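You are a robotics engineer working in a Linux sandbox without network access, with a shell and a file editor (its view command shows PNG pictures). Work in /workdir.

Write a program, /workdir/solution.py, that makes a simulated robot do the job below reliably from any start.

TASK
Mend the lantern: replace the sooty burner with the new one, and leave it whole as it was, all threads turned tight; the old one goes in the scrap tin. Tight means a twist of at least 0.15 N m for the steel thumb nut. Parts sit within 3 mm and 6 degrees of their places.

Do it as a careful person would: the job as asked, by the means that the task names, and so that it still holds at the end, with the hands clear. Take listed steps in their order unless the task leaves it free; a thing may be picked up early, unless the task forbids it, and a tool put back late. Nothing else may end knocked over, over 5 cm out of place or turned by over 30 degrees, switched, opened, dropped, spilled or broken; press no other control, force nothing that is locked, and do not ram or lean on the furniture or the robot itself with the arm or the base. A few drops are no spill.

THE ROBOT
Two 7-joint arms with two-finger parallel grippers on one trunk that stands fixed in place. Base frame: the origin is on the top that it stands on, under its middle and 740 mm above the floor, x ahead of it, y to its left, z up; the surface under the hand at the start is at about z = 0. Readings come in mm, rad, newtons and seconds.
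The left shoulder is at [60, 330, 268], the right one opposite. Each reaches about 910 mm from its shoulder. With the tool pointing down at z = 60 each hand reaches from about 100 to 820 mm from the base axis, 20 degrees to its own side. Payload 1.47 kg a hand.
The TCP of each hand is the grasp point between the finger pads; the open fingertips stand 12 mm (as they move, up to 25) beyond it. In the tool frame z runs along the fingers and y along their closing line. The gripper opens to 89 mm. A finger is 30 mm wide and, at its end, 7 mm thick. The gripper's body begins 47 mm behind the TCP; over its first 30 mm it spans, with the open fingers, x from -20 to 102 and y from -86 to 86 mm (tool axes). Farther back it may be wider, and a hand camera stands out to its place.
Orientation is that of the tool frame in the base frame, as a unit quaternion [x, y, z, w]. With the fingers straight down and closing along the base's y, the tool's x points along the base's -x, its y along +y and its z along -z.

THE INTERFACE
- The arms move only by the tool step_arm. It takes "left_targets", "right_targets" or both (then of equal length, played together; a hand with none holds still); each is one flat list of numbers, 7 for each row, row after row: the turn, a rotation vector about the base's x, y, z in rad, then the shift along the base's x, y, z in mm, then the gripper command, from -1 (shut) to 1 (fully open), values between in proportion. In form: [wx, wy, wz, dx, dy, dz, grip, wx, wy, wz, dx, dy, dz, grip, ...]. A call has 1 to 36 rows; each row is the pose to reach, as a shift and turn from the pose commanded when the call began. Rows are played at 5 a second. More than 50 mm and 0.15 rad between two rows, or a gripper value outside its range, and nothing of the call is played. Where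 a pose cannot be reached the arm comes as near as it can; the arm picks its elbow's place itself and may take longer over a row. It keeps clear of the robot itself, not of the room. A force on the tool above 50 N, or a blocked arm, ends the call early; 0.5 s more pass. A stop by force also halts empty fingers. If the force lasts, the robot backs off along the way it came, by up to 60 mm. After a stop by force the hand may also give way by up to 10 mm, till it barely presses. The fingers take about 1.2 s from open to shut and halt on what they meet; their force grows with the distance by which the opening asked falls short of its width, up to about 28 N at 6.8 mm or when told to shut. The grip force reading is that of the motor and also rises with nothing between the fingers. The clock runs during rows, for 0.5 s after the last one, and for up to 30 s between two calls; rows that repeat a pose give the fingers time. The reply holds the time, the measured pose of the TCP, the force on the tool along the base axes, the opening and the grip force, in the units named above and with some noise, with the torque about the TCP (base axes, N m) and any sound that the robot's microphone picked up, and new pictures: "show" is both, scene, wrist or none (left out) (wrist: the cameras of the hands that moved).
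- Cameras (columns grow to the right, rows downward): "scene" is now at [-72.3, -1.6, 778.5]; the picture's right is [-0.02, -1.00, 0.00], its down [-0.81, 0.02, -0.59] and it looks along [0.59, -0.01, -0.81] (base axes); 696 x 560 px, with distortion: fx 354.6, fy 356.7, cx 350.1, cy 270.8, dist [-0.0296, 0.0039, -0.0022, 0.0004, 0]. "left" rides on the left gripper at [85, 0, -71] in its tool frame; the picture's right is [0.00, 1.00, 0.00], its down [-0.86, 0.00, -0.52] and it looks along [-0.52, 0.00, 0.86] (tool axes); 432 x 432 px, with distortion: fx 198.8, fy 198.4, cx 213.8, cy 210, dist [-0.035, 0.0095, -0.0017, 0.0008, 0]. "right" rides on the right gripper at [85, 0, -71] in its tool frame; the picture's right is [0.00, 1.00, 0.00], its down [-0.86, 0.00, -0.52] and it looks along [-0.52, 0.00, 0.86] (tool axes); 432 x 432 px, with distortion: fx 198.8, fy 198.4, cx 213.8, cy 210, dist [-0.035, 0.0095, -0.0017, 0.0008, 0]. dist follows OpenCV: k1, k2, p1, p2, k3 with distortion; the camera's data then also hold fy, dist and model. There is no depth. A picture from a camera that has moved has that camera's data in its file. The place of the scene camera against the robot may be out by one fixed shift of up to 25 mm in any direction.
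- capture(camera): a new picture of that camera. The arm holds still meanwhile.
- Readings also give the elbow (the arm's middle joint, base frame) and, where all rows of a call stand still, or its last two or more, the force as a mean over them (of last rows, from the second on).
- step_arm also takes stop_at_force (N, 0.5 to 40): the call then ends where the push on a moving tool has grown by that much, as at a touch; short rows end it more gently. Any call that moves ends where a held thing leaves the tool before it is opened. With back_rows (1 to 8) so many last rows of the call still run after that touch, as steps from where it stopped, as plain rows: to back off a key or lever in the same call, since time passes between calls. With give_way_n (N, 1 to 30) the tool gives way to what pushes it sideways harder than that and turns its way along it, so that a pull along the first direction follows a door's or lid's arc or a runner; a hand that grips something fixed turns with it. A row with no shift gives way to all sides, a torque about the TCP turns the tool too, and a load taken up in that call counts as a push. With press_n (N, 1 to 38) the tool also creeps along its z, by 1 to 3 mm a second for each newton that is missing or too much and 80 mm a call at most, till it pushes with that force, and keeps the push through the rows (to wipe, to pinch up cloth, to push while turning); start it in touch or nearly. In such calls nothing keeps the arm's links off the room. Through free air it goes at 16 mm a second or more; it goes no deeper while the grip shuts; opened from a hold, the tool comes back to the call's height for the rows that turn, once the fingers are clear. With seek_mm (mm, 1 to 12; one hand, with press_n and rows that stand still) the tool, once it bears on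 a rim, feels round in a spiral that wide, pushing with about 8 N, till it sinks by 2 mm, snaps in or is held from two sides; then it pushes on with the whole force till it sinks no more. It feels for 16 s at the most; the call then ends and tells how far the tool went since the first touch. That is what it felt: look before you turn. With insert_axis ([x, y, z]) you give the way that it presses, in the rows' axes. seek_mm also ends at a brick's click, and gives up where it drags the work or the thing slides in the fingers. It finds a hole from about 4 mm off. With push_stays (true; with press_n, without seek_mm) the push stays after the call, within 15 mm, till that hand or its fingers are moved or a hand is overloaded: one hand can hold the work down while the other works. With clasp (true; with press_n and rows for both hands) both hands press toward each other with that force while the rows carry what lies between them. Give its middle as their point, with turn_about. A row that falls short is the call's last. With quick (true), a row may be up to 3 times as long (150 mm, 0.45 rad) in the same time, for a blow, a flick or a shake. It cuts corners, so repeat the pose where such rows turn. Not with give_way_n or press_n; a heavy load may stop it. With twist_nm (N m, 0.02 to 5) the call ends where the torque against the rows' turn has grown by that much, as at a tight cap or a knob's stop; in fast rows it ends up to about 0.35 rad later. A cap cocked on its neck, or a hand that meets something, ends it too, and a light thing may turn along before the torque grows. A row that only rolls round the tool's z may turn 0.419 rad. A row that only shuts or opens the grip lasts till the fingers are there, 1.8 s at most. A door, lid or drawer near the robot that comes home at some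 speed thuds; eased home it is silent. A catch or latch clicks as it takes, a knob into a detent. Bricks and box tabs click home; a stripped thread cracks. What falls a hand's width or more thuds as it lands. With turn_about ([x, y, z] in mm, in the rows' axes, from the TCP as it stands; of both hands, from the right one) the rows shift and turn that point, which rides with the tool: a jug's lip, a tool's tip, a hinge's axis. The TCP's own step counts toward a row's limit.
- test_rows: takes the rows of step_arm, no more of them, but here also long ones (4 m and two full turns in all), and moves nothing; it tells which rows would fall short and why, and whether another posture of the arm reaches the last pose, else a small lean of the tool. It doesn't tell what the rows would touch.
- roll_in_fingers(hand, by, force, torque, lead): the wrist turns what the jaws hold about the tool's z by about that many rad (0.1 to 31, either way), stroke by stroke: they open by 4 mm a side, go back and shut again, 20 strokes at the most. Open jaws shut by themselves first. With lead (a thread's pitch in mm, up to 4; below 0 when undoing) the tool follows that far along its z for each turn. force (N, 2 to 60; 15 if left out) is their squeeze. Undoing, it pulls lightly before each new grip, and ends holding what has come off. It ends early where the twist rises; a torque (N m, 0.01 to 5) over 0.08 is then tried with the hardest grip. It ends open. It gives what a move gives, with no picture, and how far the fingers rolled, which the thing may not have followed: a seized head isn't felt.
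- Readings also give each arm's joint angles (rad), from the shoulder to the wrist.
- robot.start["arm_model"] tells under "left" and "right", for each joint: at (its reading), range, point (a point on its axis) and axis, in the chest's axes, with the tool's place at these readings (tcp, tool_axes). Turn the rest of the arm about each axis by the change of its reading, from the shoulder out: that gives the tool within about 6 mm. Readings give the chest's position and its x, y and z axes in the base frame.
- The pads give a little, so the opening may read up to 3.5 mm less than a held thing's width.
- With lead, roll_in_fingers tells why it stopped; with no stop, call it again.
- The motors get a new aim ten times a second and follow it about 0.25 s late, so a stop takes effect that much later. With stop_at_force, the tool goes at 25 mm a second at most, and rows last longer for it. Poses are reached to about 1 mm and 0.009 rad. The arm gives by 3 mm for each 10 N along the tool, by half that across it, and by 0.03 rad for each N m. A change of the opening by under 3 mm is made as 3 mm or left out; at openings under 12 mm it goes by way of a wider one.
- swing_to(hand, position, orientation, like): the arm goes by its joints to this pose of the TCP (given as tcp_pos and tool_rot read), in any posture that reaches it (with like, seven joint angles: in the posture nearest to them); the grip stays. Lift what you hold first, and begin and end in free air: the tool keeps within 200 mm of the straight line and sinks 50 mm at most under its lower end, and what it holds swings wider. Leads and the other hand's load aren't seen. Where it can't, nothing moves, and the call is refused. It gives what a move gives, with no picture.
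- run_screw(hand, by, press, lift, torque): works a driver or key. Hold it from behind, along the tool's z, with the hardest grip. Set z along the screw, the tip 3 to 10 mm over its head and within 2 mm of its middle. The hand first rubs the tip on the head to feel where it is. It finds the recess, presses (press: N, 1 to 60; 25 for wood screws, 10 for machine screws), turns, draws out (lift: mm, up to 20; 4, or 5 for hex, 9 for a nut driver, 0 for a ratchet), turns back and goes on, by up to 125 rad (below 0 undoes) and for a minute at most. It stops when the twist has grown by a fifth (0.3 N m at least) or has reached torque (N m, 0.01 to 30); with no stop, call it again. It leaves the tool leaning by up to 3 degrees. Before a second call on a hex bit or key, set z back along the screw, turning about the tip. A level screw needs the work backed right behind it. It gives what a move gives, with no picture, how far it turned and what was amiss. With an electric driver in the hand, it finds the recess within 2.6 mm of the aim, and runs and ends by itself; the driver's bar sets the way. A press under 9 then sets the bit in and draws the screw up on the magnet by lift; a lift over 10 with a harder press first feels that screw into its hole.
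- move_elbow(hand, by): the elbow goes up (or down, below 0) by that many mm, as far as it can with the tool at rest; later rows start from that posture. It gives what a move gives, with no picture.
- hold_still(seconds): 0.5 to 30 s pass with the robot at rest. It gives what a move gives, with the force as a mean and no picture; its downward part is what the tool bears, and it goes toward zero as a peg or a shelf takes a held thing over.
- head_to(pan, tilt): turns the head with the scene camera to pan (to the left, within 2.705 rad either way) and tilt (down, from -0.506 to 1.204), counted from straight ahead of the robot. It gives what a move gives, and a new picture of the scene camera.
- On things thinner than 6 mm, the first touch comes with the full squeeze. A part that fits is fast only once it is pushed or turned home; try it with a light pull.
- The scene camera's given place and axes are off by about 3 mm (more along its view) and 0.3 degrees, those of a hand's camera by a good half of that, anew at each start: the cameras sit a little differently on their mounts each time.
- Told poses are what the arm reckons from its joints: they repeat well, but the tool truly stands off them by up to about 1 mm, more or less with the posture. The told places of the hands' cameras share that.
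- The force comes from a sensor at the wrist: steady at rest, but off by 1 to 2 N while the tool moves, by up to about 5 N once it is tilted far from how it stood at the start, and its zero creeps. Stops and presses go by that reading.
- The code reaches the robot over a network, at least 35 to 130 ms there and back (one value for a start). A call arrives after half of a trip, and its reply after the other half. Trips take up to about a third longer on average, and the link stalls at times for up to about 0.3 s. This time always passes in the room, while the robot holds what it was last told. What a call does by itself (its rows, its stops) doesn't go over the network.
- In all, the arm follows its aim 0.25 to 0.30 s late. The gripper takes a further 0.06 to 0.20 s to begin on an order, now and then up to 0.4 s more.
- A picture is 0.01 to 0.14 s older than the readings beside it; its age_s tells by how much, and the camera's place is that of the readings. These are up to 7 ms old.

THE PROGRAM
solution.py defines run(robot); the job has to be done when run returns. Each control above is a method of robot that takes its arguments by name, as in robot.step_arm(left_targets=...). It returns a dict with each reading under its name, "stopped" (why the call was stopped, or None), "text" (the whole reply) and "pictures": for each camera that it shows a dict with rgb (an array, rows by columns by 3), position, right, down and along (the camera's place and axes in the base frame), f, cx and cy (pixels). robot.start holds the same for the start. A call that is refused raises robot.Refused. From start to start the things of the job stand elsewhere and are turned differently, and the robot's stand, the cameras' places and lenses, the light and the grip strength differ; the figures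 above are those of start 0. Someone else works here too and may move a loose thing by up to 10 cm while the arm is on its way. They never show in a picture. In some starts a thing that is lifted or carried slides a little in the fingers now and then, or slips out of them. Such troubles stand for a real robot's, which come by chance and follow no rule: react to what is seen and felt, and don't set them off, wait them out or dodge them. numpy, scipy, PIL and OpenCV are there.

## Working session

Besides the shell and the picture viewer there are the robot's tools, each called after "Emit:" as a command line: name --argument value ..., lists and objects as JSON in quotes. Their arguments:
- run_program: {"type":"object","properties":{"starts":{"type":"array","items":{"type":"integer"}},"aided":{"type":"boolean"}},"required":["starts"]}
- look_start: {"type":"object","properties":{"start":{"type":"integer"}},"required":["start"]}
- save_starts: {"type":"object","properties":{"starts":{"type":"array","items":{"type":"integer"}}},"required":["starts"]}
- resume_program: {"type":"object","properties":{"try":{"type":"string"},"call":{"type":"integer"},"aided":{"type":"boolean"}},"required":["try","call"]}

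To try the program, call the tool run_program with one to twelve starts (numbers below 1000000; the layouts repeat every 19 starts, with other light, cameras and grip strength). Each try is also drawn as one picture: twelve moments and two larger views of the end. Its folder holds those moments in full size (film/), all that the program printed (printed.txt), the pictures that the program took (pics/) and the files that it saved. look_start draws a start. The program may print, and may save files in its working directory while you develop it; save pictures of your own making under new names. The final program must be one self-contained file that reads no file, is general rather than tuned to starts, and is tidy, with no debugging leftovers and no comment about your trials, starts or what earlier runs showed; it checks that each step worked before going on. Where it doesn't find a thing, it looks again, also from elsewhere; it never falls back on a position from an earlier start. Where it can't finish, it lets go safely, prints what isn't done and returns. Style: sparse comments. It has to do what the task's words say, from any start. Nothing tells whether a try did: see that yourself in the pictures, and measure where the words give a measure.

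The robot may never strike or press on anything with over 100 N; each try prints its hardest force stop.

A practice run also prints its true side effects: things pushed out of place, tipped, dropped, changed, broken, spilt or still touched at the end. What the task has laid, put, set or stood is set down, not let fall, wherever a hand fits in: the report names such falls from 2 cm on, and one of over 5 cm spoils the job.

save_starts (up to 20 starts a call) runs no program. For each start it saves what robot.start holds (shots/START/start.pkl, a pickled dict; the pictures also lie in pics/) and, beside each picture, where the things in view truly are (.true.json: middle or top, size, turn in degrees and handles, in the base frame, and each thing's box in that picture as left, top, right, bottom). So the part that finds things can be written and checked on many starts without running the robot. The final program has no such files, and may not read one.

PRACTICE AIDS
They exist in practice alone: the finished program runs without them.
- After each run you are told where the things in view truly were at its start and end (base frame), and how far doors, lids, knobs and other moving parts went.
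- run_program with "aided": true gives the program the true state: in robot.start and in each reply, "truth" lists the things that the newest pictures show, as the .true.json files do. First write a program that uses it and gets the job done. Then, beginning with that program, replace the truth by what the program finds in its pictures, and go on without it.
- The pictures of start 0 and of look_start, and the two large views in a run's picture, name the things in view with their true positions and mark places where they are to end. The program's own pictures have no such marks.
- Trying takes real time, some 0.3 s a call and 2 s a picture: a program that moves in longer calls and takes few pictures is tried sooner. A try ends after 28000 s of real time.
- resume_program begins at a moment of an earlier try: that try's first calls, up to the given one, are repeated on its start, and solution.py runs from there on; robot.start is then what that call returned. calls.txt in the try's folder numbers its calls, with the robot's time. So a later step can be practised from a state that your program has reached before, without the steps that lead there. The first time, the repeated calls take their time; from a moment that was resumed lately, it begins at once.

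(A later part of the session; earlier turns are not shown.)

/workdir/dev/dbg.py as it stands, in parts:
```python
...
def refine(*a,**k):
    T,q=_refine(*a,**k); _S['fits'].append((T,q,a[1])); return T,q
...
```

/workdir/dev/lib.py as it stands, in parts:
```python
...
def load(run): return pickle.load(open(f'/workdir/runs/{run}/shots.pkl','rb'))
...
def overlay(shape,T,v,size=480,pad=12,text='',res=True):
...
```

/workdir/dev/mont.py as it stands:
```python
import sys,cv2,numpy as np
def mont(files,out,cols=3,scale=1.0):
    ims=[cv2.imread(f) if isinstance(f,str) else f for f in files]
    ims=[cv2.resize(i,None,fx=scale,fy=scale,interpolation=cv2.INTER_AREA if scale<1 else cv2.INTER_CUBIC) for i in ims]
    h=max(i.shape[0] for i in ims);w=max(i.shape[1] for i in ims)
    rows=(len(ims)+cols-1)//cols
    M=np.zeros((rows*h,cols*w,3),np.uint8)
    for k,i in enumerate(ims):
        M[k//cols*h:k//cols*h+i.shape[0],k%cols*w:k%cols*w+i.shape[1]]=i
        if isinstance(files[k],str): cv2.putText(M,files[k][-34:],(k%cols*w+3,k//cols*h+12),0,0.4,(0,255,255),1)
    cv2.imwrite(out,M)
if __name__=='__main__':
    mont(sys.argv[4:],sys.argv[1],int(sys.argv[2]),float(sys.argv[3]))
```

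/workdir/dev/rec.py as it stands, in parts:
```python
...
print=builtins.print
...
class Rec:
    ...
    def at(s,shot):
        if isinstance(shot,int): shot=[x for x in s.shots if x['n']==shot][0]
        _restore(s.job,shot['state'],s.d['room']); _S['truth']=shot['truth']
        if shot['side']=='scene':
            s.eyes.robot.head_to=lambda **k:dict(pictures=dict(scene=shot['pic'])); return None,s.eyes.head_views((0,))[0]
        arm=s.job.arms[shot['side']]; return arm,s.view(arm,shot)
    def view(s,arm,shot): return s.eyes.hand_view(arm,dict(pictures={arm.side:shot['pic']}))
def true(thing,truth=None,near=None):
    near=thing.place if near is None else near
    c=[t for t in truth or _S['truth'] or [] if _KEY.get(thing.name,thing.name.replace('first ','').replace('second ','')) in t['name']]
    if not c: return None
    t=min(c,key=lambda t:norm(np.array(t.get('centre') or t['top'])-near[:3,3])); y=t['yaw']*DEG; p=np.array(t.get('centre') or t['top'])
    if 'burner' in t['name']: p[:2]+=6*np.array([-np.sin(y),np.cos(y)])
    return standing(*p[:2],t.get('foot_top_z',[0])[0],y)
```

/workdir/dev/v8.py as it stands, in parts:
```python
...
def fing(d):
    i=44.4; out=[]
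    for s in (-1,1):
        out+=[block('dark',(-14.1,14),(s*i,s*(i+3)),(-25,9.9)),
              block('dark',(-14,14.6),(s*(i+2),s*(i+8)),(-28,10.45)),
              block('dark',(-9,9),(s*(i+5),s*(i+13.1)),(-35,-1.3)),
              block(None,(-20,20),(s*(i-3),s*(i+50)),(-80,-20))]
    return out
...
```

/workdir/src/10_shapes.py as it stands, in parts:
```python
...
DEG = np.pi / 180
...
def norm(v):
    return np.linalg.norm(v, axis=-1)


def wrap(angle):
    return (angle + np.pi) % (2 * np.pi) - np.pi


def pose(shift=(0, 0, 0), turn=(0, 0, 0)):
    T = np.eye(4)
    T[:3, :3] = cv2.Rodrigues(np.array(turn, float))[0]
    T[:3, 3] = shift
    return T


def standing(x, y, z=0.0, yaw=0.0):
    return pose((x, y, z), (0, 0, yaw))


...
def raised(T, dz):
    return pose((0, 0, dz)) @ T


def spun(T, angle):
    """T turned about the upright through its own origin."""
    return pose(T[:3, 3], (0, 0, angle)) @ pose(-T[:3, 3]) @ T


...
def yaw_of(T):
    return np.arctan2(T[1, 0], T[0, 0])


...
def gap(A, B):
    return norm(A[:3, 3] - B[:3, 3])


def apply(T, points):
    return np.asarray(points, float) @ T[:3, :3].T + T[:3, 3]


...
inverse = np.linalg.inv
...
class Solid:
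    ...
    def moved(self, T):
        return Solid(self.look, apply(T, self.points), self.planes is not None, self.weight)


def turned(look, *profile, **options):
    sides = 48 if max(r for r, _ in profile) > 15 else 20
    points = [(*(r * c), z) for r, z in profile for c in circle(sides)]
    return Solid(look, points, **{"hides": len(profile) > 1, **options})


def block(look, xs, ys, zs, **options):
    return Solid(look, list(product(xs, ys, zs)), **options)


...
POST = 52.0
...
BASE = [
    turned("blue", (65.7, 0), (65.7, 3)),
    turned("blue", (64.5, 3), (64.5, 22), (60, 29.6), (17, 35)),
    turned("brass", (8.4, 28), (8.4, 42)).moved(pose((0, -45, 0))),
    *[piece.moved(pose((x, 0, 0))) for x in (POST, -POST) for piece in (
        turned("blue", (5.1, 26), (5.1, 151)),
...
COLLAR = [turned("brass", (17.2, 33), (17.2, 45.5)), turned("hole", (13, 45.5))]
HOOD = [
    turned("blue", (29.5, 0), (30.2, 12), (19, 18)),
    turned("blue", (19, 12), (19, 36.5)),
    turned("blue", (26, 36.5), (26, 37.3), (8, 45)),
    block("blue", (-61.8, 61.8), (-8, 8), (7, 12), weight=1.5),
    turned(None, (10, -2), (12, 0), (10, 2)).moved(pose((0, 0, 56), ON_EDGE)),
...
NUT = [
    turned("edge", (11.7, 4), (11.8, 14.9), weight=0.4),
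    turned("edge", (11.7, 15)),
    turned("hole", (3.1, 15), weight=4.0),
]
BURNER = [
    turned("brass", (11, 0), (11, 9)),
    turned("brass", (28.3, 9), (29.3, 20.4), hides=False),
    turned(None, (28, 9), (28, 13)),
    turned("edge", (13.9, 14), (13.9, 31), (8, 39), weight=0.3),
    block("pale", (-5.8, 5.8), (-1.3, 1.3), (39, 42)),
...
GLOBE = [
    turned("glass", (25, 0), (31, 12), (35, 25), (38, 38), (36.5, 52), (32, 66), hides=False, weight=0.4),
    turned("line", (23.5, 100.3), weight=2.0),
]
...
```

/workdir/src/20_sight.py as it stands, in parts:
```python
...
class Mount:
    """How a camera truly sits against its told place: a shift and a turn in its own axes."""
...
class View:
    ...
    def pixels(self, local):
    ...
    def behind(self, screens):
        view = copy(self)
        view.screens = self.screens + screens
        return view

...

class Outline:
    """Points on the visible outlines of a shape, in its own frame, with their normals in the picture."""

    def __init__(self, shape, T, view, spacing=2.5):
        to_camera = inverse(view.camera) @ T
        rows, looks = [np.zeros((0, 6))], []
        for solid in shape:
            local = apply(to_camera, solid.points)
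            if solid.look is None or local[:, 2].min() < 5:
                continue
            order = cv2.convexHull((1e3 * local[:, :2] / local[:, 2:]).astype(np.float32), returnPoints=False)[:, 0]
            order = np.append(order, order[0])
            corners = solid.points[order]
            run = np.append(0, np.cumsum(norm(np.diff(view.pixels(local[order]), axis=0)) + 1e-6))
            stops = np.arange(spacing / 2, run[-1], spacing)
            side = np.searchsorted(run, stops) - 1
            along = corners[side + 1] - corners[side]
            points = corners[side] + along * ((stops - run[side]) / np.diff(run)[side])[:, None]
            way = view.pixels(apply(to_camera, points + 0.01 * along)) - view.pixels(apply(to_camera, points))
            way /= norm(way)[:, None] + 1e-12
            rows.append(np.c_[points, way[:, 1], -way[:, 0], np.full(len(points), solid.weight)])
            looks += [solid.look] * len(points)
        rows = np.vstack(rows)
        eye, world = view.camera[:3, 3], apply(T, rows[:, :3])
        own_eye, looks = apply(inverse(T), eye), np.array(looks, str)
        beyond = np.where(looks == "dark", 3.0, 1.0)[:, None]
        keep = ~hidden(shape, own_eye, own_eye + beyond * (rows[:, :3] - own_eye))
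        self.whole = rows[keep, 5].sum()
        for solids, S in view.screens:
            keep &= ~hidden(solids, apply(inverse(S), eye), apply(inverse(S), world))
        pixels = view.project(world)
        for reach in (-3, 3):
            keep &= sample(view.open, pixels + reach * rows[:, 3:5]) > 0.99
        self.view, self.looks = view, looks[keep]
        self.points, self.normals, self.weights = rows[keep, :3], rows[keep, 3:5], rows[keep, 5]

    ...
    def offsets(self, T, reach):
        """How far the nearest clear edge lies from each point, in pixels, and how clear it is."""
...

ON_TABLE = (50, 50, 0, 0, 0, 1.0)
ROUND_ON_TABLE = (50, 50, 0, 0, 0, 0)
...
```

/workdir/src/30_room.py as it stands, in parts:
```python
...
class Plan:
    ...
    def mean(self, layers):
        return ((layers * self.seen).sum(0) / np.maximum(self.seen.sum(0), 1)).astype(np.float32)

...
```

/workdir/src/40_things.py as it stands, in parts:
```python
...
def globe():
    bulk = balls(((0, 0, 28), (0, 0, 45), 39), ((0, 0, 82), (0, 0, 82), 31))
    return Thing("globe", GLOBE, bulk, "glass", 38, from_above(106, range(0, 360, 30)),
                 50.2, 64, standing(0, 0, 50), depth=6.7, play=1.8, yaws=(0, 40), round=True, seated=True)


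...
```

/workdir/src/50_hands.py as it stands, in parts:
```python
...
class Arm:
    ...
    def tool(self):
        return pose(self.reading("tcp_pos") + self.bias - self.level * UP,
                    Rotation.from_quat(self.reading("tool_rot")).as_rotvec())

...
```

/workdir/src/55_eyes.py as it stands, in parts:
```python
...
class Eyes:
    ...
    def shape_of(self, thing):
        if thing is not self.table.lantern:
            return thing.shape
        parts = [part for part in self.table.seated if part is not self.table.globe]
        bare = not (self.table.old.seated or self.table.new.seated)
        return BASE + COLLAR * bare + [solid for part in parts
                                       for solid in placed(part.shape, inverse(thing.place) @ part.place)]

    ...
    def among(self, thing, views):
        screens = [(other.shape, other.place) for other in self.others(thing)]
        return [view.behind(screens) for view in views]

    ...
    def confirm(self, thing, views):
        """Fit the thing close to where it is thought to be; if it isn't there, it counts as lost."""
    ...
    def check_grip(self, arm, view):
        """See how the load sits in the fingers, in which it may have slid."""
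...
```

View /tmp/o.png

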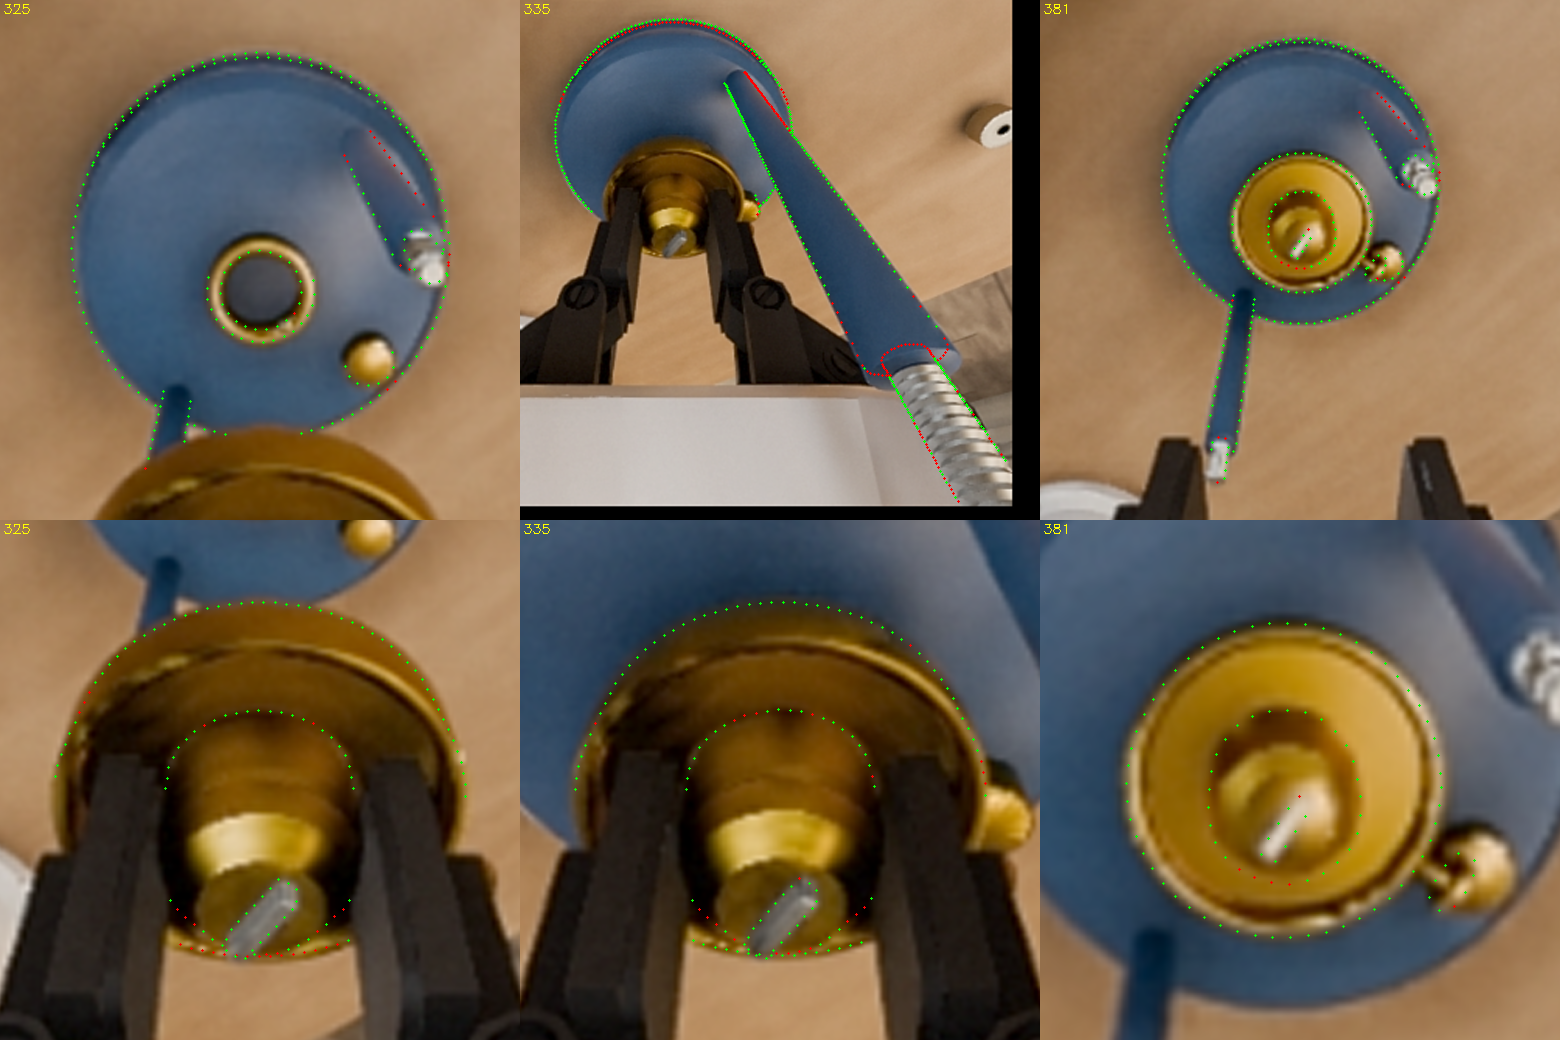

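```bash
cd /workdir && grep -h CAL runs/025_*/log.txt | cut -c1-150; cat > dev/r4.py <<'E'
from rec import *
for run in sys.argv[1:]:
    R=Rec(run); T=R.T; L=T.lantern; print(run); last=None
    for s in R.shots:
        if s['side']=='scene': continue
        arm,v=R.at(s)
        if not arm.calibrated: continue
        th=arm.load; out=''; key=(th and th.name,round(arm.tool[2,3]/10))
        if key==last: continue
        last=key
        if th:
            R.eyes.check_grip(arm,v); P0=standing(*th.place[:2,3],true(th)[2,3],yaw_of(th.place))
            P,q=refine(th.shape,th.place,[v],(5,5,5,0,0,0 if th.round else .05)); out+=f' hand {th.name[:6]:6} dz {P[2,3]-P0[2,3]+arm.level:5.1f} q{q:.2f}'
        if gap(standing(*arm.tool[:2,3]),L.place)<110 and true(L) is not None:
            P,q=refine(R.eyes.shape_of(L),true(L),R.eyes.among(L,[v]),(5,5,5,0,0,.02)); out+=f'   lantern[{len(T.seated)}] dz {P[2,3]+arm.level:5.1f} q{q:.2f}'
        print(f'  {s["n"]} {arm.side[0]} tcp {arm.tool[2,3]:.0f}',out)
E
python dev/r4.py 025_start11 025_start0 025_start3 025_start17
```

```text
  CAL left 3 [ 0.68 -0.39 -2.18] [-0.14  0.12  0.01] level 0.0 bias [ 1.09 -0.22 -0.01] q0.77[0.1, -0.1, 0.0] err(1.0 0.4 0.0 y-0) truetilt 0
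  CAL left 3 [-1.26  0.71  1.58] [-0.2   0.02 -0.15] level -0.75 bias [-0.05 -0.77  0.3 ] q0.72[0.1, -0.1, -0.7] err(1.4 -0.0 0.0 y0) truetilt 0
  CAL right 3 [-0.17  1.03 -1.35] [-0.21  0.13  0.07] level -1.61 bias [0.36 0.88 0.06] q0.82[-0.3, -0.1, -1.6] err(1.0 0.7 0.0 y0) truetilt 0
  CAL right 3 [ 0.55  0.12 -0.11] [-0.05  0.1   0.  ] level -0.54 bias [ 0.14  0.63 -0.29] q0.79[-0.0, 0.1, -0.5] err(-0.3 0.9 0.0 y-0) truetilt 0
  CAL left 3 [-0.13 -1.06 -2.53] [-0.17  0.   -0.27] level 0.04 bias [-0.46  0.55  0.11] q0.71[-0.5, -0.2, 0.0] err(0.0 -0.4 0.0 y-0) truetilt 0
025_start11
  43 l tcp 256    lantern[5] dz  -0.3 q0.79
  125 l tcp 98  hand first  dz   0.9 q0.95
  133 l tcp 78 
  138 l tcp 256    lantern[4] dz   1.2 q0.78
  220 l tcp 98  hand second dz   1.3 q0.94
  228 l tcp 78 
  233 l tcp 268    lantern[3] dz   0.8 q0.76
  243 l tcp 140  hand hood   dz   0.3 q0.87
  251 l tcp 120 
  257 l tcp 212    lantern[2] dz   0.1 q0.70
  267 l tcp 175  hand globe  dz   1.0 q0.60
  275 l tcp 154 
  289 r tcp 245    lantern[1] dz  -1.9 q0.79
  300 r tcp 118  hand sooty  dz   1.9 q0.65
  308 r tcp 100 
  325 r tcp 245  hand new bu dz   0.2 q0.90   lantern[0] dz  -2.9 q0.90
  331 r tcp 99  hand new bu dz   0.6 q0.90   lantern[0] dz  -1.1 q0.48
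  381 r tcp 245    lantern[1] dz  -2.8 q0.90
  385 l tcp 154 
  394 l tcp 203  hand globe  dz   1.5 q0.57   lantern[1] dz   0.3 q0.63
  400 l tcp 166  hand globe  dz   0.6 q0.61   lantern[1] dz   0.2 q0.67
  406 l tcp 211    lantern[2] dz   0.0 q0.70
  411 l tcp 120 
  421 l tcp 268  hand hood   dz  -0.0 q0.81   lantern[2] dz  -1.5 q0.76
  426 l tcp 237  hand hood   dz   0.4 q0.81   lantern[2] dz  -1.7 q0.75
  484 l tcp 140  hand hood   dz   0.7 q0.87
  492 l tcp 120 
  505 l tcp 269  hand hood   dz   0.3 q0.80   lantern[2] dz  -1.8 q0.75
  510 l tcp 236  hand hood   dz   0.0 q0.81   lantern[2] dz  -1.4 q0.75
  516 l tcp 268    lantern[3] dz   0.4 q0.78
  521 l tcp 78 
  531 l tcp 257  hand first  dz   1.1 q0.96   lantern[3] dz  -0.2 q0.72
  536 l tcp 201  hand first  dz   1.4 q0.96   lantern[3] dz  -0.5 q0.70
  594 l tcp 99  hand first  dz   1.7 q0.95
  602 l tcp 79 
  615 l tcp 256  hand first  dz   0.9 q0.96   lantern[3] dz  -0.2 q0.70
  620 l tcp 201  hand first  dz   1.1 q0.97   lantern[3] dz  -0.7 q0.68
  678 l tcp 98  hand first  dz   1.3 q0.96
  686 l tcp 78 
  699 l tcp 256  hand first  dz   0.9 q0.96   lantern[3] dz  -0.3 q0.68
  704 l tcp 201  hand first  dz   1.1 q0.95   lantern[3] dz  -0.6 q0.68
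  849 l tcp 256    lantern[4] dz  -0.8 q0.68
  852 l tcp 79 
  862 l tcp 256  hand second dz  -0.3 q0.92   lantern[4] dz   1.3 q0.70
  867 l tcp 201  hand second dz   0.1 q0.92   lantern[4] dz   0.8 q0.62
  971 l tcp 256    lantern[5] dz  -0.1 q0.68
025_start0
  36 l tcp 256    lantern[5] dz  -0.1 q0.84
  118 l tcp 98  hand first  dz   2.4 q0.98
  126 l tcp 78 
  130 l tcp 256    lantern[4] dz   1.6 q0.74
  215 l tcp 98  hand second dz   2.3 q0.98
  223 l tcp 78 
  228 l tcp 267    lantern[3] dz   2.4 q0.67
  238 l tcp 140  hand hood   dz   0.4 q0.85
  246 l tcp 121 
  251 l tcp 212    lantern[2] dz  -0.1 q0.68
  261 l tcp 174  hand globe  dz   0.1 q0.49
  269 l tcp 154 
  274 l tcp 245    lantern[1] dz  -1.2 q0.84
  286 l tcp 117  hand sooty  dz   0.1 q0.96
  294 l tcp 101 
  307 l tcp 245  hand new bu dz   0.3 q0.86   lantern[0] dz  -1.0 q0.86
  313 l tcp 98  hand new bu dz   0.8 q0.84   lantern[0] dz   0.9 q0.55
  339 l tcp 245    lantern[1] dz  -0.3 q0.85
  344 l tcp 154 
  353 l tcp 202  hand globe  dz   1.0 q0.59   lantern[1] dz   0.0 q0.77
  359 l tcp 167  hand globe  dz   0.7 q0.57   lantern[1] dz  -0.0 q0.67
  365 l tcp 212    lantern[2] dz  -0.2 q0.72
  370 l tcp 120 
  380 l tcp 268  hand hood   dz   0.9 q0.78   lantern[2] dz  -0.6 q0.73
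  385 l tcp 237  hand hood   dz   0.6 q0.81   lantern[2] dz  -0.8 q0.74
  399 l tcp 268    lantern[3] dz  -0.5 q0.78
  404 l tcp 78 
  414 l tcp 256  hand first  dz   2.3 q0.98   lantern[3] dz   0.9 q0.70
  419 l tcp 200  hand first  dz   1.9 q0.98   lantern[3] dz   0.6 q0.67
  553 l tcp 256    lantern[4] dz   1.9 q0.59
025_start3
  68 l tcp 256    lantern[5] dz   0.6 q0.74
  149 l tcp 98  hand first  dz  -0.1 q0.95
  157 l tcp 78 
  161 l tcp 256    lantern[4] dz   0.4 q0.80
  243 l tcp 98  hand second dz   0.4 q0.93
  251 l tcp 78 
  255 l tcp 268    lantern[3] dz   0.0 q0.76
  265 l tcp 140  hand hood   dz   0.3 q0.86
  273 l tcp 120 
  277 l tcp 212    lantern[2] dz  -0.3 q0.61
  287 l tcp 174  hand globe  dz   0.9 q0.66
  295 l tcp 154 
  301 l tcp 245    lantern[1] dz  -1.5 q0.80
  312 l tcp 117  hand sooty  dz   0.1 q0.87
  320 l tcp 101 
  333 l tcp 245  hand new bu dz  -0.2 q0.89   lantern[0] dz  -2.1 q0.89
  339 l tcp 99  hand new bu dz  -0.7 q0.80   lantern[0] dz   0.3 q0.64
  389 l tcp 245    lantern[1] dz  -1.0 q0.85
  394 l tcp 154 
  403 l tcp 202  hand globe  dz   0.3 q0.61   lantern[1] dz  -0.6 q0.69
  411 l tcp 212    lantern[2] dz  -0.4 q0.65
  417 l tcp 120 
  427 l tcp 268  hand hood   dz   0.7 q0.77   lantern[2] dz  -2.1 q0.74
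  434 l tcp 268    lantern[3] dz  -0.5 q0.81
  438 l tcp 78 
  447 l tcp 256  hand first  dz   0.5 q0.94   lantern[3] dz  -0.4 q0.79
  452 l tcp 201  hand first  dz   0.9 q0.94   lantern[3] dz   0.2 q0.76
  604 l tcp 256    lantern[4] dz   0.2 q0.77
025_start17
  37 r tcp 256    lantern[5] dz  -0.6 q0.86
  137 r tcp 97  hand first  dz   0.9 q0.99
  145 r tcp 79 
  149 r tcp 256    lantern[4] dz   0.5 q0.80
  231 r tcp 97  hand second dz   0.4 q0.98
  239 r tcp 78 
  244 r tcp 268    lantern[3] dz   1.6 q0.75
  254 r tcp 140  hand hood   dz   0.3 q0.85
  262 r tcp 120 
  266 r tcp 212    lantern[2] dz  -0.8 q0.69
  278 r tcp 173  hand globe  dz  -1.3 q0.76
  286 r tcp 154 
  291 r tcp 245    lantern[1] dz  -2.2 q0.79
  302 r tcp 117  hand sooty  dz   0.9 q0.87
  310 r tcp 101 
  322 r tcp 245  hand new bu dz   0.5 q0.90   lantern[0] dz  -1.1 q0.88
  330 r tcp 245    lantern[1] dz  -1.6 q0.87
  334 r tcp 154 
  345 r tcp 201  hand globe  dz  -0.0 q0.67   lantern[1] dz  -0.3 q0.68
  351 r tcp 166  hand globe  dz  -0.9 q0.65   lantern[1] dz  -0.3 q0.66
  357 r tcp 212    lantern[2] dz  -0.5 q0.76
  361 r tcp 120 
  371 r tcp 268  hand hood   dz   0.1 q0.82   lantern[2] dz  -1.5 q0.76
  378 r tcp 268    lantern[3] dz  -0.6 q0.83
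  383 r tcp 78 
  393 r tcp 256  hand first  dz   1.1 q0.99   lantern[3] dz   0.9 q0.75
  398 r tcp 200  hand first  dz   0.3 q0.97   lantern[3] dz  -0.1 q0.76
  498 r tcp 256    lantern[4] dz   0.8 q0.77
  502 r tcp 78 
  512 r tcp 256  hand second dz   0.4 q0.94   lantern[4] dz   0.7 q0.79
  656 r tcp 257    lantern[5] dz  -0.5 q0.79
```

```bash
cd /workdir && cat > dev/r5.py <<'E'
from rec import *
STUD=[turned("edge",(2.8,0),(2.8,11))]
ims=[]
for run,ns in (('025_start0',(414,228)),('025_start3',(447,255)),('025_start17',(393,512,244)),('025_start11',(531,862))):
    R=Rec(run); T=R.T; L=T.lantern
    for n in ns:
        arm,v=R.at(n); R.eyes.confirm(L,[v])
        for nut in T.nuts:
            P=L.place@nut.seat
            ims.append(overlay(STUD,P,v,256,pad=8,text=f'{run[4:]} {n}'))
mont(ims,'/tmp/o.png',6)
E
python dev/r5.py
```

```text
(no output)
```

View /tmp/o.png

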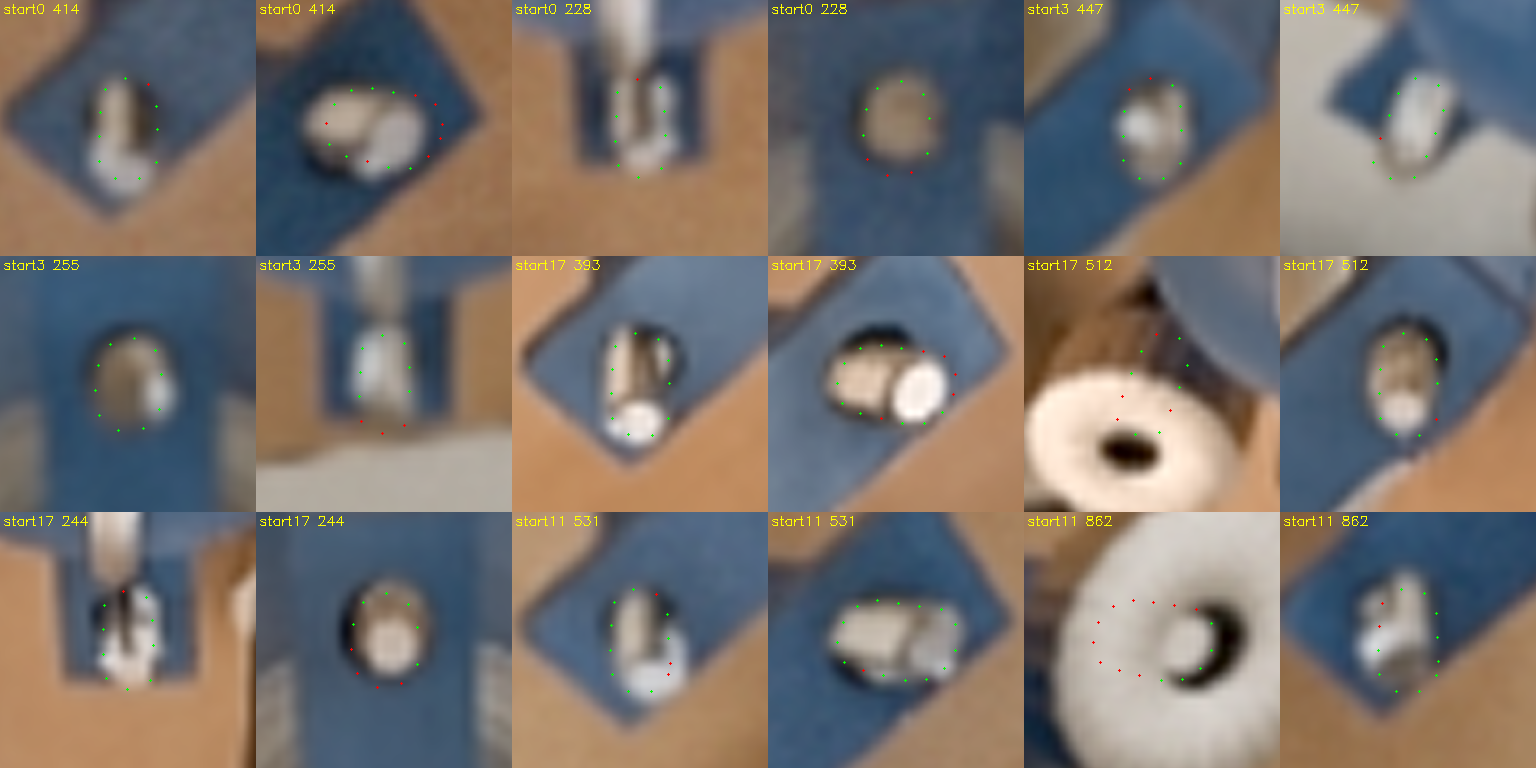

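```bash
cd /workdir && cat > dev/r6.py <<'E'
from rec import *
STUD=[turned("edge",(2.8,0),(2.8,11))]
E={}
for run in ('025_start0','025_start3','025_start17','025_start11'):
    R=Rec(run); T=R.T; L=T.lantern; last=None
    for s in R.shots:
        if s['side']=='scene': continue
        arm,v=R.at(s); arm.level=0; v=R.view(arm,s)
        if arm.load: arm.load.place=raised(arm.load.place,0)
        tl=true(L)
        if tl is None or gap(standing(*arm.tool[:2,3]),tl)>110: continue
        key=(arm.load,np.round(arm.tool[:3,3]/20).tolist())
        if arm.load and last and key[0]==last[0] and key[1][2]==last[1][2]: continue
        last=key
        L.place=tl
        for p in T.seated: p.place=true(p,near=tl@p.seat) if true(p,near=tl@p.seat) is not None else tl@p.seat
        scr=[(p.shape,p.place) for p in T.things if p is not L and p is not T.globe]
        if T.globe.seated: scr.append(([turned(None,(25,0),(35,25),(38.5,38),(37,52),(26,100))],T.globe.place))
        bare=not(T.old.seated or T.new.seated)
        P,q=refine(BASE+COLLAR*bare,tl,[v.behind(scr)],(3,3,0,0,0,.03))
        out=f'{run[4:]} {s["n"]} {arm.side[0]} z{arm.tool[2,3]:.0f} y{wrap(yaw_of(arm.tool)-yaw_of(tl))/DEG:5.0f} [{len(T.seated)}] {(arm.load.name if arm.load else "")[:5]:5} q{q:.2f} dyaw {wrap(yaw_of(P)-yaw_of(tl))/DEG:4.1f}'
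        Rz=standing(0,0,0,yaw_of(arm.tool))[:2,:2]
        for p in T.seated:
            if p.shape is NUT or (p is T.new or p is T.old) and len(T.seated)==1:
                N,qn=refine(p.shape,p.place,R.eyes.among(p,[v]),(3,3,0,0,0,0 if p.round else .03))
                if qn>.7 and gap(standing(*arm.tool[:2,3]),standing(*N[:2,3]))<45:
                    e=(P@p.seat-N)[:2,3]@Rz; out+=f' {p.name[:3]} {e.round(1)}'; E.setdefault(p.name[-3:],[]).append(e)
        if arm.load and arm.load.shape is NUT and arm.tool[2,3]>220:
            N,qn=refine(STUD,P@arm.load.seat,[v],(1.5,1.5,0,0,0,0),(2,2,1.5,1.5)); out+=f' stud {((P@arm.load.seat-N)[:2,3]@Rz).round(1)} q{qn:.2f}'
        print(out)
for k,e in E.items(): print(k,np.mean(e,0),np.std(e,0))
E
python dev/r6.py
```

```text
start0 14 r z290 y -179 [5]       q0.92 dyaw  0.1
start0 26 l z262 y  121 [5]       q0.89 dyaw  0.1
start0 29 l z262 y -149 [5]       q0.84 dyaw  0.0
start0 32 l z262 y   31 [5]       q0.94 dyaw -0.8 sec [1.5 0.1]
start0 36 l z256 y  180 [5]       q0.96 dyaw -0.3 fir [-0.2 -0.3]
start0 130 l z256 y  179 [4]       q0.83 dyaw -0.4 sec [ 1.6 -0.2]
start0 228 l z267 y  178 [3]       q0.92 dyaw  0.1
start0 251 l z212 y  150 [2]       q0.83 dyaw -0.2
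start0 274 l z245 y  145 [1]       q0.86 dyaw -0.3 soo [ 0.1 -0.5]
start0 307 l z245 y -145 [0] new b q0.86 dyaw  0.0
start0 313 l z98 y -146 [0] new b q0.53 dyaw -0.2
start0 339 l z245 y -144 [1]       q0.84 dyaw  0.2 new [ 1.  -1.2]
start0 353 l z202 y  150 [1] globe q0.79 dyaw  0.1
start0 359 l z167 y  150 [1] globe q0.74 dyaw -0.2
start0 365 l z212 y  150 [2]       q0.83 dyaw -0.2
start0 380 l z268 y  180 [2] hood  q0.87 dyaw  0.1
start0 385 l z237 y  179 [2] hood  q0.89 dyaw  0.1
start0 399 l z268 y  179 [3]       q0.92 dyaw -0.0
start0 414 l z256 y -136 [3] first q0.86 dyaw -0.4 stud [0.1 0.1] q0.86
start0 419 l z200 y -137 [3] first q0.85 dyaw -0.3
start0 553 l z256 y -156 [4]       q0.90 dyaw  0.1 fir [ 0.4 -0. ]
start3 19 r z289 y -169 [5]       q0.97 dyaw  0.1
start3 41 r z254 y   45 [5]       q0.87 dyaw  0.8 fir [1.6 1.2]
start3 52 r z253 y   44 [5]       q0.88 dyaw  0.6 fir [1.2 0.9]
start3 58 l z262 y   71 [5]       q0.87 dyaw -0.2
start3 61 l z262 y  -19 [5]       q0.85 dyaw -0.0
start3 64 l z262 y  161 [5]       q0.95 dyaw  0.1
start3 68 l z257 y    0 [5]       q0.85 dyaw -0.2 fir [1.1 0.4]
start3 161 l z256 y   -3 [4]       q0.97 dyaw -0.8 sec [-0.1  0.4]
start3 255 l z268 y   -1 [3]       q0.90 dyaw -0.2
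start3 277 l z212 y   30 [2]       q0.81 dyaw  0.2
start3 301 l z245 y   35 [1]       q0.87 dyaw  0.4
start3 333 l z245 y   35 [0] new b q0.89 dyaw  0.1
start3 339 l z99 y   35 [0] new b q0.63 dyaw -0.1
start3 389 l z246 y   34 [1]       q0.88 dyaw  0.4 new [1.6 0.1]
start3 403 l z202 y   30 [1] globe q0.79 dyaw -0.1
start3 411 l z212 y   31 [2]       q0.81 dyaw  0.2
start3 427 l z268 y    1 [2] hood  q0.87 dyaw -0.5
start3 434 l z268 y   -0 [3]       q0.92 dyaw  0.1
start3 447 l z256 y   45 [3] first q0.85 dyaw  0.4 stud [0.2 0.4] q0.78
start3 452 l z201 y   45 [3] first q0.85 dyaw  0.7
start3 604 l z256 y   63 [4]       q0.81 dyaw -0.2 fir [1.5 0.5]
start17 14 r z290 y -149 [5]       q0.95 dyaw -0.2 fir [ 0.4 -0.1]
start17 17 r z290 y -119 [5]       q0.93 dyaw -0.3
start17 27 r z262 y -149 [5]       q0.94 dyaw -0.2 fir [ 0.4 -0.1]
start17 30 r z262 y  121 [5]       q0.92 dyaw  0.4
start17 33 r z262 y  -59 [5]       q0.88 dyaw  0.0
start17 37 r z255 y  180 [5]       q0.95 dyaw -0.3 fir [-1. -0.]
start17 149 r z255 y  179 [4]       q0.85 dyaw -0.8 sec [ 1.1 -0.5]
start17 244 r z267 y  178 [3]       q0.95 dyaw  0.0
start17 266 r z211 y  -30 [2]       q0.83 dyaw -0.2
start17 291 r z244 y  -35 [1]       q0.87 dyaw -0.3
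start17 322 r z245 y  145 [0] new b q0.87 dyaw -0.1
start17 330 r z245 y  145 [1]       q0.87 dyaw -0.1 new [ 0.7 -0.3]
start17 345 r z201 y  -30 [1] globe q0.79 dyaw  0.3
start17 351 r z165 y  -30 [1] globe q0.68 dyaw -0.3 new [0.3 0.1]
start17 357 r z211 y  -30 [2]       q0.81 dyaw -0.2
start17 371 r z267 y  180 [2] hood  q0.90 dyaw -0.0
start17 378 r z268 y  180 [3]       q0.94 dyaw  0.1
start17 393 r z255 y -135 [3] first q0.85 dyaw  0.0 stud [-0.4 -0. ] q0.79
start17 398 r z200 y -136 [3] first q0.83 dyaw  0.4
start17 498 r z256 y -156 [4]       q0.91 dyaw -0.3 fir [-0.2 -0. ]
start17 512 r z255 y -136 [4] secon q0.87 dyaw  0.5 stud [ 0.2 -0. ] q0.98
start17 656 r z256 y -115 [5]       q0.88 dyaw  0.3 sec [ 1.  -0.6]
start11 16 l z290 y -118 [5]       q0.86 dyaw -0.1 fir [0.7 0.4]
start11 33 l z262 y -148 [5]       q0.91 dyaw  0.3
start11 36 l z263 y  -58 [5]       q0.86 dyaw -0.1
start11 39 l z262 y  122 [5]       q0.93 dyaw  0.6
start11 43 l z255 y -180 [5]       q0.95 dyaw -0.4 fir [-1.4  0.6]
start11 138 l z255 y  180 [4]       q0.84 dyaw -0.2 sec [0.5 0. ]
start11 233 l z268 y  178 [3]       q0.91 dyaw -0.1
start11 257 l z211 y -150 [2]       q0.81 dyaw  0.3
start11 279 r z262 y   -0 [1]       q0.88 dyaw  0.3
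start11 282 r z262 y   90 [1]       q0.92 dyaw  0.2
start11 285 r z262 y  -90 [1]       q0.90 dyaw  0.3
start11 289 r z243 y  -35 [1]       q0.86 dyaw  0.1
start11 325 r z243 y   35 [0] new b q0.90 dyaw  0.3
start11 331 r z97 y   34 [0] new b q0.50 dyaw  0.4
start11 381 r z244 y   32 [1]       q0.88 dyaw  0.4 new [2.1 0.2]
start11 394 l z202 y -150 [1] globe q0.79 dyaw -0.5
start11 400 l z166 y -152 [1] globe q0.76 dyaw  0.3 new [ 1.2 -0.7]
start11 406 l z211 y -152 [2]       q0.80 dyaw  0.4
start11 421 l z267 y -180 [2] hood  q0.87 dyaw -0.1
start11 426 l z236 y  176 [2] hood  q0.91 dyaw  0.2
start11 505 l z268 y  176 [2] hood  q0.88 dyaw -0.2
start11 510 l z236 y  179 [2] hood  q0.90 dyaw -0.0
start11 516 l z268 y  180 [3]       q0.93 dyaw  0.3
start11 531 l z256 y -136 [3] first q0.80 dyaw  0.4 stud [-0.6  0.7] q0.96
start11 536 l z200 y -135 [3] first q0.81 dyaw  0.6
start11 615 l z256 y -135 [3] first q0.80 dyaw  0.4 stud [-0.5  0.4] q0.88
start11 620 l z200 y -135 [3] first q0.80 dyaw  0.5
start11 699 l z256 y -135 [3] first q0.79 dyaw  0.4 stud [-0.6  0.4] q0.88
start11 704 l z200 y -135 [3] first q0.81 dyaw  0.4
start11 849 l z255 y -113 [4]       q0.90 dyaw  0.4 fir [-0.6  0.7]
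start11 862 l z255 y   46 [4] secon q0.89 dyaw  0.1 stud [-0.1  0.5] q0.81
start11 867 l z200 y   46 [4] secon q0.90 dyaw  0.3
start11 971 l z255 y   24 [5]       q0.91 dyaw -0.4
nut [0.5  0.18] [0.86 0.45]
ner [ 1.   -0.31] [0.67 0.47]
```

```bash
cd /workdir && cat > dev/ba2.py <<'E'
# bundle adjustment of the shapes on recorded runs
from rec import *
import inspect
src=open('/workdir/src/20_sight.py').read(); src=src[src.index('class Outline'):src.index('ON_TABLE = ')]
src=src.replace('class Outline','class O2').replace('np.zeros((0, 6))','np.zeros((0, 10))').replace('for solid in shape:','for si,solid in enumerate(shape):')
src=src.replace('np.full(len(points), solid.weight)]','np.full(len(points), solid.weight),np.full(len(points),si),order[side],order[side+1],(stops - run[side]) / np.diff(run)[side]]').replace('self.view, self.looks =','self.tag=rows[keep,6:]; self.view, self.looks =')
exec(src)
P0=dict(r0=(65.7,.5),h0=(3,1),r1=(64.5,1),z1=(22,3),r2=(60,2),z2=(29.6,2),fr=(8.4,.5),fz=(42,2),fy=(45,1),pr=(5.1,.2),sr=(2.8,.2),cr=(17.2,1),cz0=(33,2),cz=(45.5,1),hr=(13,1),hz=(45.5,1),
 b0=(28.3,.5),bz0=(9,1),b1=(29.3,.5),bz1=(20.4,1),dr=(13.9,.5),dz=(14,2),nr0=(11.7,.3),nz0=(4,2),nr=(11.7,.3),nh=(3.1,.3),nhz=(15,.3),
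 k0=(29.5,.5),k1=(30.2,.5),kz1=(12,1),kc=(26,.5),kcz=(36.5,1),kl=(61.8,.3),kw=(8,.3),kh=(3.8,.3),gr=(23.5,1),gz=(100.3,.5))
def model(p):
    g=types.SimpleNamespace(**p)
    return dict(base=[turned("blue",(g.r0,0),(g.r0,g.h0)),turned("blue",(g.r1,g.h0),(g.r1,g.z1),(g.r2,g.z2),(17,35)),turned("brass",(g.fr,28),(g.fr,g.fz)).moved(pose((0,-g.fy,0))),
      *[s.moved(pose((x,0,0))) for x in(POST,-POST) for s in(turned("blue",(g.pr,26),(g.pr,151)),turned("edge",(g.sr,151),(g.sr,167)))]],
      collar=[turned("brass",(g.cr,g.cz0),(g.cr,g.cz)),turned("hole",(g.hr,g.hz))],
      hood=[turned("blue",(g.k0,0),(g.k1,g.kz1),(19,18)),HOOD[1],turned("blue",(g.kc,g.kcz),(g.kc,g.kcz+.8),(8,45)),block("blue",(-g.kl,g.kl),(-g.kw,g.kw),(7,12),weight=1.5),HOOD[4],*[turned("edge",(g.kh,12),weight=2.).moved(pose((x,0,0))) for x in(POST,-POST)]],
      nut=[turned("edge",(g.nr0,g.nz0),(g.nr+.1,14.9),weight=.4),turned("edge",(g.nr,15)),turned("hole",(g.nh,g.nhz),weight=4.)],
      new=[BURNER[0],turned("brass",(g.b0,g.bz0),(g.b1,g.bz1),hides=False),BURNER[2],turned("edge",(g.dr,g.dz),(g.dr,31),(8,39),weight=.3),*BURNER[4:]],
      globe=[GLOBE[0],turned("line",(g.gr,g.gz),weight=2.)])
def full(p):
    m=model(p); m['bare']=m['base']+m['collar']; return m
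GS=[turned(None,(25,0),(35,25),(38.5,38),(37,52),(26,100))]
names=list(P0); x0=[P0[k][0] for k in names]; sig=[P0[k][1] for k in names]
def new(v,s): i=len(x0); x0.extend(v); sig.extend(s); return np.arange(i,len(x0))
obs=[]; ties=[]; cams={}
for run in sys.argv[1:]:
    R=Rec(run); T=R.T; L=T.lantern; last=None; fing={h:copy(a.mount) for h,a in R.job.arms.items()}; grp=None; lastn=-9
    for s in R.shots:
        if s['side']=='scene' or not s['truth']: continue
        arm,v=R.at(s); arm.level=0; v=R.view(arm,s); v.mount=Mount(1,1)
        key=(arm.load,round(arm.tool[2,3]/20))
        if arm.load and key==last: continue
        last=key
        if (run,arm.side) not in cams: cams[run,arm.side]=(new(fing[arm.side].error,[1e3]*6),fing[arm.side].certainty,new([0],[.5]),new([0],[.3]))
        tl=true(L); th={}
        for t in T.parts+[L]:
            P=true(t)
            if P is not None and gap(P,t.place)<12: th[t]=P
        if arm.load and arm.load in th: th[arm.load]=raised(arm.load.place,(th[arm.load]-arm.load.place)[2,3])
        vz=new([0],[.25]); idx={}
        for t,P in th.items():
            if t is T.old or gap(standing(*arm.tool[:2,3]),standing(*P[:2,3]))>130: continue
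            kind='nut' if t.shape is NUT else 'new' if t is T.new else t.name if t is not L else 'base' if T.old.seated or T.new.seated else 'bare'
            scr=[(GS if o is T.globe else o.shape,Q) for o,Q in th.items() if o is not t and not(o is T.globe and t is not L)]
            if t is T.new and T.globe.seated or t is T.globe and T.hood.seated: continue
            i=new([0,0,0,0],[2,2,.35 if t is arm.load else 1e-3,1e-4 if t.round else .02]); idx[t]=(i,P)
            obs.append(dict(v=v.behind(scr),kind=kind,P=P,i=i,cam=cams[run,arm.side],vz=vz,tag=f'{run} {s["n"]}'))
        for t in T.seated:
            if t in idx and L in idx and t is not T.hood and t is not T.globe: ties.append((idx[t],idx[L],t.seat,.2 if t.shape is NUT else .45))
        if grp and s['n']-lastn<=6 and grp[1]==arm.side:
            ties+=[(idx[t],grp[0][t],np.eye(4),.25) for t in idx if t in grp[0] and t is not arm.load and t is not grp[2]]
        grp=(idx,arm.side,arm.load); lastn=s['n']
x0=np.array(x0,float); sig=np.array(sig); x=x0.copy(); print(len(obs),len(x))
def at(i,P): return pose(x[i[:3]])@spun(P,x[i[3]])
for it,reach in enumerate((4,3,2,1.5,1.5,1.5,1.5,1.5)):
    p=dict(zip(names,x)); M=full(p); D=[full(dict(p,**{k:p[k]+.01})) for k in names]
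    dP={k:[np.stack([(d[k][j].points-sol.points)/.01 for d in D],1) for j,sol in enumerate(M[k])] for k in M}
    N=np.diag(sig**-2.); 
    for c in cams.values(): N[np.ix_(c[0],c[0])]=c[1]
    b=-N@(x-x0); res={}
    for o in obs:
        v=copy(o['v']); mi,_,li,bi=o['cam']; v.mount.error=x[mi]; v.told=raised(v.told,x[li[0]]+x[o['vz'][0]]); P=at(o['i'],o['P']); ol=O2(M[o['kind']],P,v); o['fit']=(P,v)
        if len(ol.points)<8: continue
        off,cl=ol.offsets(P,reach); off-=x[bi[0]]
        tc=inverse(v.camera)@P; loc=apply(tc,ol.points); sl=((v.pixels(loc[:,None]+.01*np.eye(3))-v.pixels(loc)[:,None])*ol.normals[:,None]).sum(-1)/.01
        own=sl@tc[:3,:3]; wor=own@P[:3,:3].T
        J=np.array([((1-t)*dP[o['kind']][int(si)][int(a)]+t*dP[o['kind']][int(si)][int(c)])@w for (si,a,c,t),w in zip(ol.tag,own)])
        rows=np.c_[J,wor,np.cross(ol.points,own)[:,2],-sl,-np.cross(loc,sl),-wor[:,2],-wor[:,2],np.ones(len(own))]; I=np.r_[np.arange(len(names)),o['i'],mi,li,o['vz'],bi]
        w=ol.weights*cl/(1+(off/(.4*reach))**2)/1.5**2
        N[np.ix_(I,I)]+=rows.T@(rows*w[:,None]); b[I]+=rows.T@(w*off); res.setdefault(o['kind'],[]).append(np.c_[off,w])
    tr=[]
    for (i,P),(j,Q),S,sg in ties:
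        A=at(i,P); B=at(j,Q); e=(B@S-A)[:2,3]; arm_=(B@S-B)[:2,3]; J=np.c_[np.eye(2),-np.eye(2),[arm_[1],-arm_[0]]]; I=np.r_[i[:2],j[:2],j[3]]; w=1/sg**2/(1+(norm(e)/sg/3)**2*(it>1))
        N[np.ix_(I,I)]+=J.T@J*w; b[I]+=J.T@e*w; tr.append(norm(e))
    x+=np.linalg.solve(N,b)
    print(it,{k:round(float(np.sqrt(np.average(np.vstack(r)[:,0]**2,weights=np.vstack(r)[:,1]))),3) for k,r in res.items()},np.sqrt(np.mean(np.square(tr))).round(2),flush=True)
C=np.sqrt(np.diag(inverse(N)))
print(' '.join(f'{k}={x[i]:.2f}({x[i]-x0[i]:+.1f}±{C[i]:.2f})' for i,k in enumerate(names)))
for k,c in cams.items(): print(k,x[c[0][:3]],x[c[0][3:]]/DEG,'fingers',x0[c[0][:3]],x0[c[0][3:]]/DEG,'lvl',x[c[2]],'bias',x[c[3]])
ims=[overlay(M[o['kind']],*o['fit'],520,text=o['tag']) for o in obs if o['kind']=='bare'][:6]; mont(ims,'/tmp/o.png',3)
E
time python dev/ba2.py 025_start0 025_start3 025_start17 025_start11
```

```text
331 1596
0 {'hood': 0.898, 'base': 0.976, 'nut': 0.873, 'globe': 0.999, 'new': 0.882, 'bare': 1.1} 16.05
1 {'hood': 0.629, 'base': 0.586, 'nut': 0.492, 'globe': 0.86, 'new': 0.696, 'bare': 0.734} 4.22
2 {'hood': 0.436, 'base': 0.453, 'nut': 0.327, 'globe': 0.631, 'new': 0.522, 'bare': 0.564} 0.39
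3 {'hood': 0.361, 'base': 0.328, 'nut': 0.274, 'globe': 0.528, 'new': 0.444, 'bare': 0.413} 0.88
4 {'hood': 0.357, 'base': 0.289, 'nut': 0.268, 'globe': 0.522, 'new': 0.436, 'bare': 0.369} 1.68
5 {'hood': 0.355, 'base': 0.266, 'nut': 0.266, 'globe': 0.52, 'new': 0.429, 'bare': 0.341} 2.59
6 {'hood': 0.353, 'base': 0.258, 'nut': 0.264, 'globe': 0.518, 'new': 0.423, 'bare': 0.332} 4.14
7 {'hood': 0.353, 'base': 0.257, 'nut': 0.26, 'globe': 0.518, 'new': 0.421, 'bare': 0.32} 5.84
r0=65.95(+0.3±0.07) h0=1.53(-1.5±0.56) r1=65.95(+1.5±0.08) z1=4.20(-17.8±0.68) r2=62.88(+2.9±0.10) z2=24.49(-5.1±0.33) fr=8.34(-0.1±0.11) fz=41.70(-0.3±0.56) fy=44.84(-0.2±0.13) pr=5.36(+0.3±0.03) sr=2.82(+0.0±0.03) cr=17.45(+0.3±0.32) cz0=33.00(+0.0±2.00) cz=45.63(+0.1±0.89) hr=13.00(+0.0±1.00) hz=45.50(+0.0±1.00) b0=28.24(-0.1±0.15) bz0=9.65(+0.6±0.41) b1=29.33(+0.0±0.09) bz1=21.21(+0.8±0.21) dr=13.92(+0.0±0.17) dz=14.24(+0.2±0.53) nr0=11.67(-0.0±0.12) nz0=3.66(-0.3±0.27) nr=12.02(+0.3±0.03) nh=3.21(+0.1±0.03) nhz=14.97(-0.0±0.05) k0=29.82(+0.3±0.06) k1=30.42(+0.2±0.06) kz1=11.91(-0.1±0.32) kc=25.90(-0.1±0.03) kcz=36.53(+0.0±0.09) kl=61.65(-0.1±0.06) kw=7.95(-0.0±0.03) kh=3.62(-0.2±0.05) gr=23.73(+0.2±0.04) gz=100.42(+0.1±0.14)
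('025_start0', 'right') [1.22 0.4  0.94] [-0.07  0.05  0.04] fingers [1.23 0.51 0.9 ] [0.   0.05 0.03] lvl [0.02] bias [-0.06]
('025_start0', 'left') [ 0.77 -0.52 -2.07] [-0.18  0.08  0.01] fingers [ 0.85 -0.1  -2.21] [-0.01  0.02 -0.01] lvl [-0.34] bias [-0.1]
('025_start3', 'right') [-1.31  0.95 -2.43] [-0.09  0.08  0.1 ] fingers [-1.13  1.   -2.46] [-0.04 -0.01  0.07] lvl [0.19] bias [-0.06]
('025_start3', 'left') [-0.71 -1.11 -2.52] [-0.17  0.24 -0.35] fingers [ 0.13 -0.76 -2.64] [-0.   -0.   -0.05] lvl [-0.11] bias [-0.17]
('025_start17', 'right') [ 0.6   0.32 -0.05] [-0.    0.08  0.02] fingers [ 0.69  0.32 -0.01] [-0.    0.02  0.  ] lvl [0.08] bias [-0.09]
('025_start17', 'left') [-0.24  0.74  3.57] [ 0.02 -0.    0.05] fingers [-0.24  0.74  3.57] [ 0.02 -0.    0.05] lvl [0.] bias [0.]
('025_start11', 'left') [-1.86  1.16  1.74] [-0.02  0.31 -0.15] fingers [-1.    1.08  1.57] [-0.01 -0.02  0.02] lvl [-0.15] bias [-0.11]
('025_start11', 'right') [-0.09  1.05 -1.3 ] [-0.16  0.1   0.08] fingers [ 0.02  1.3  -1.4 ] [-0.04  0.01  0.01] lvl [-0.15] bias [-0.12]
real	0m27.346s
user	0m30.098s
sys	0m1.228s
```

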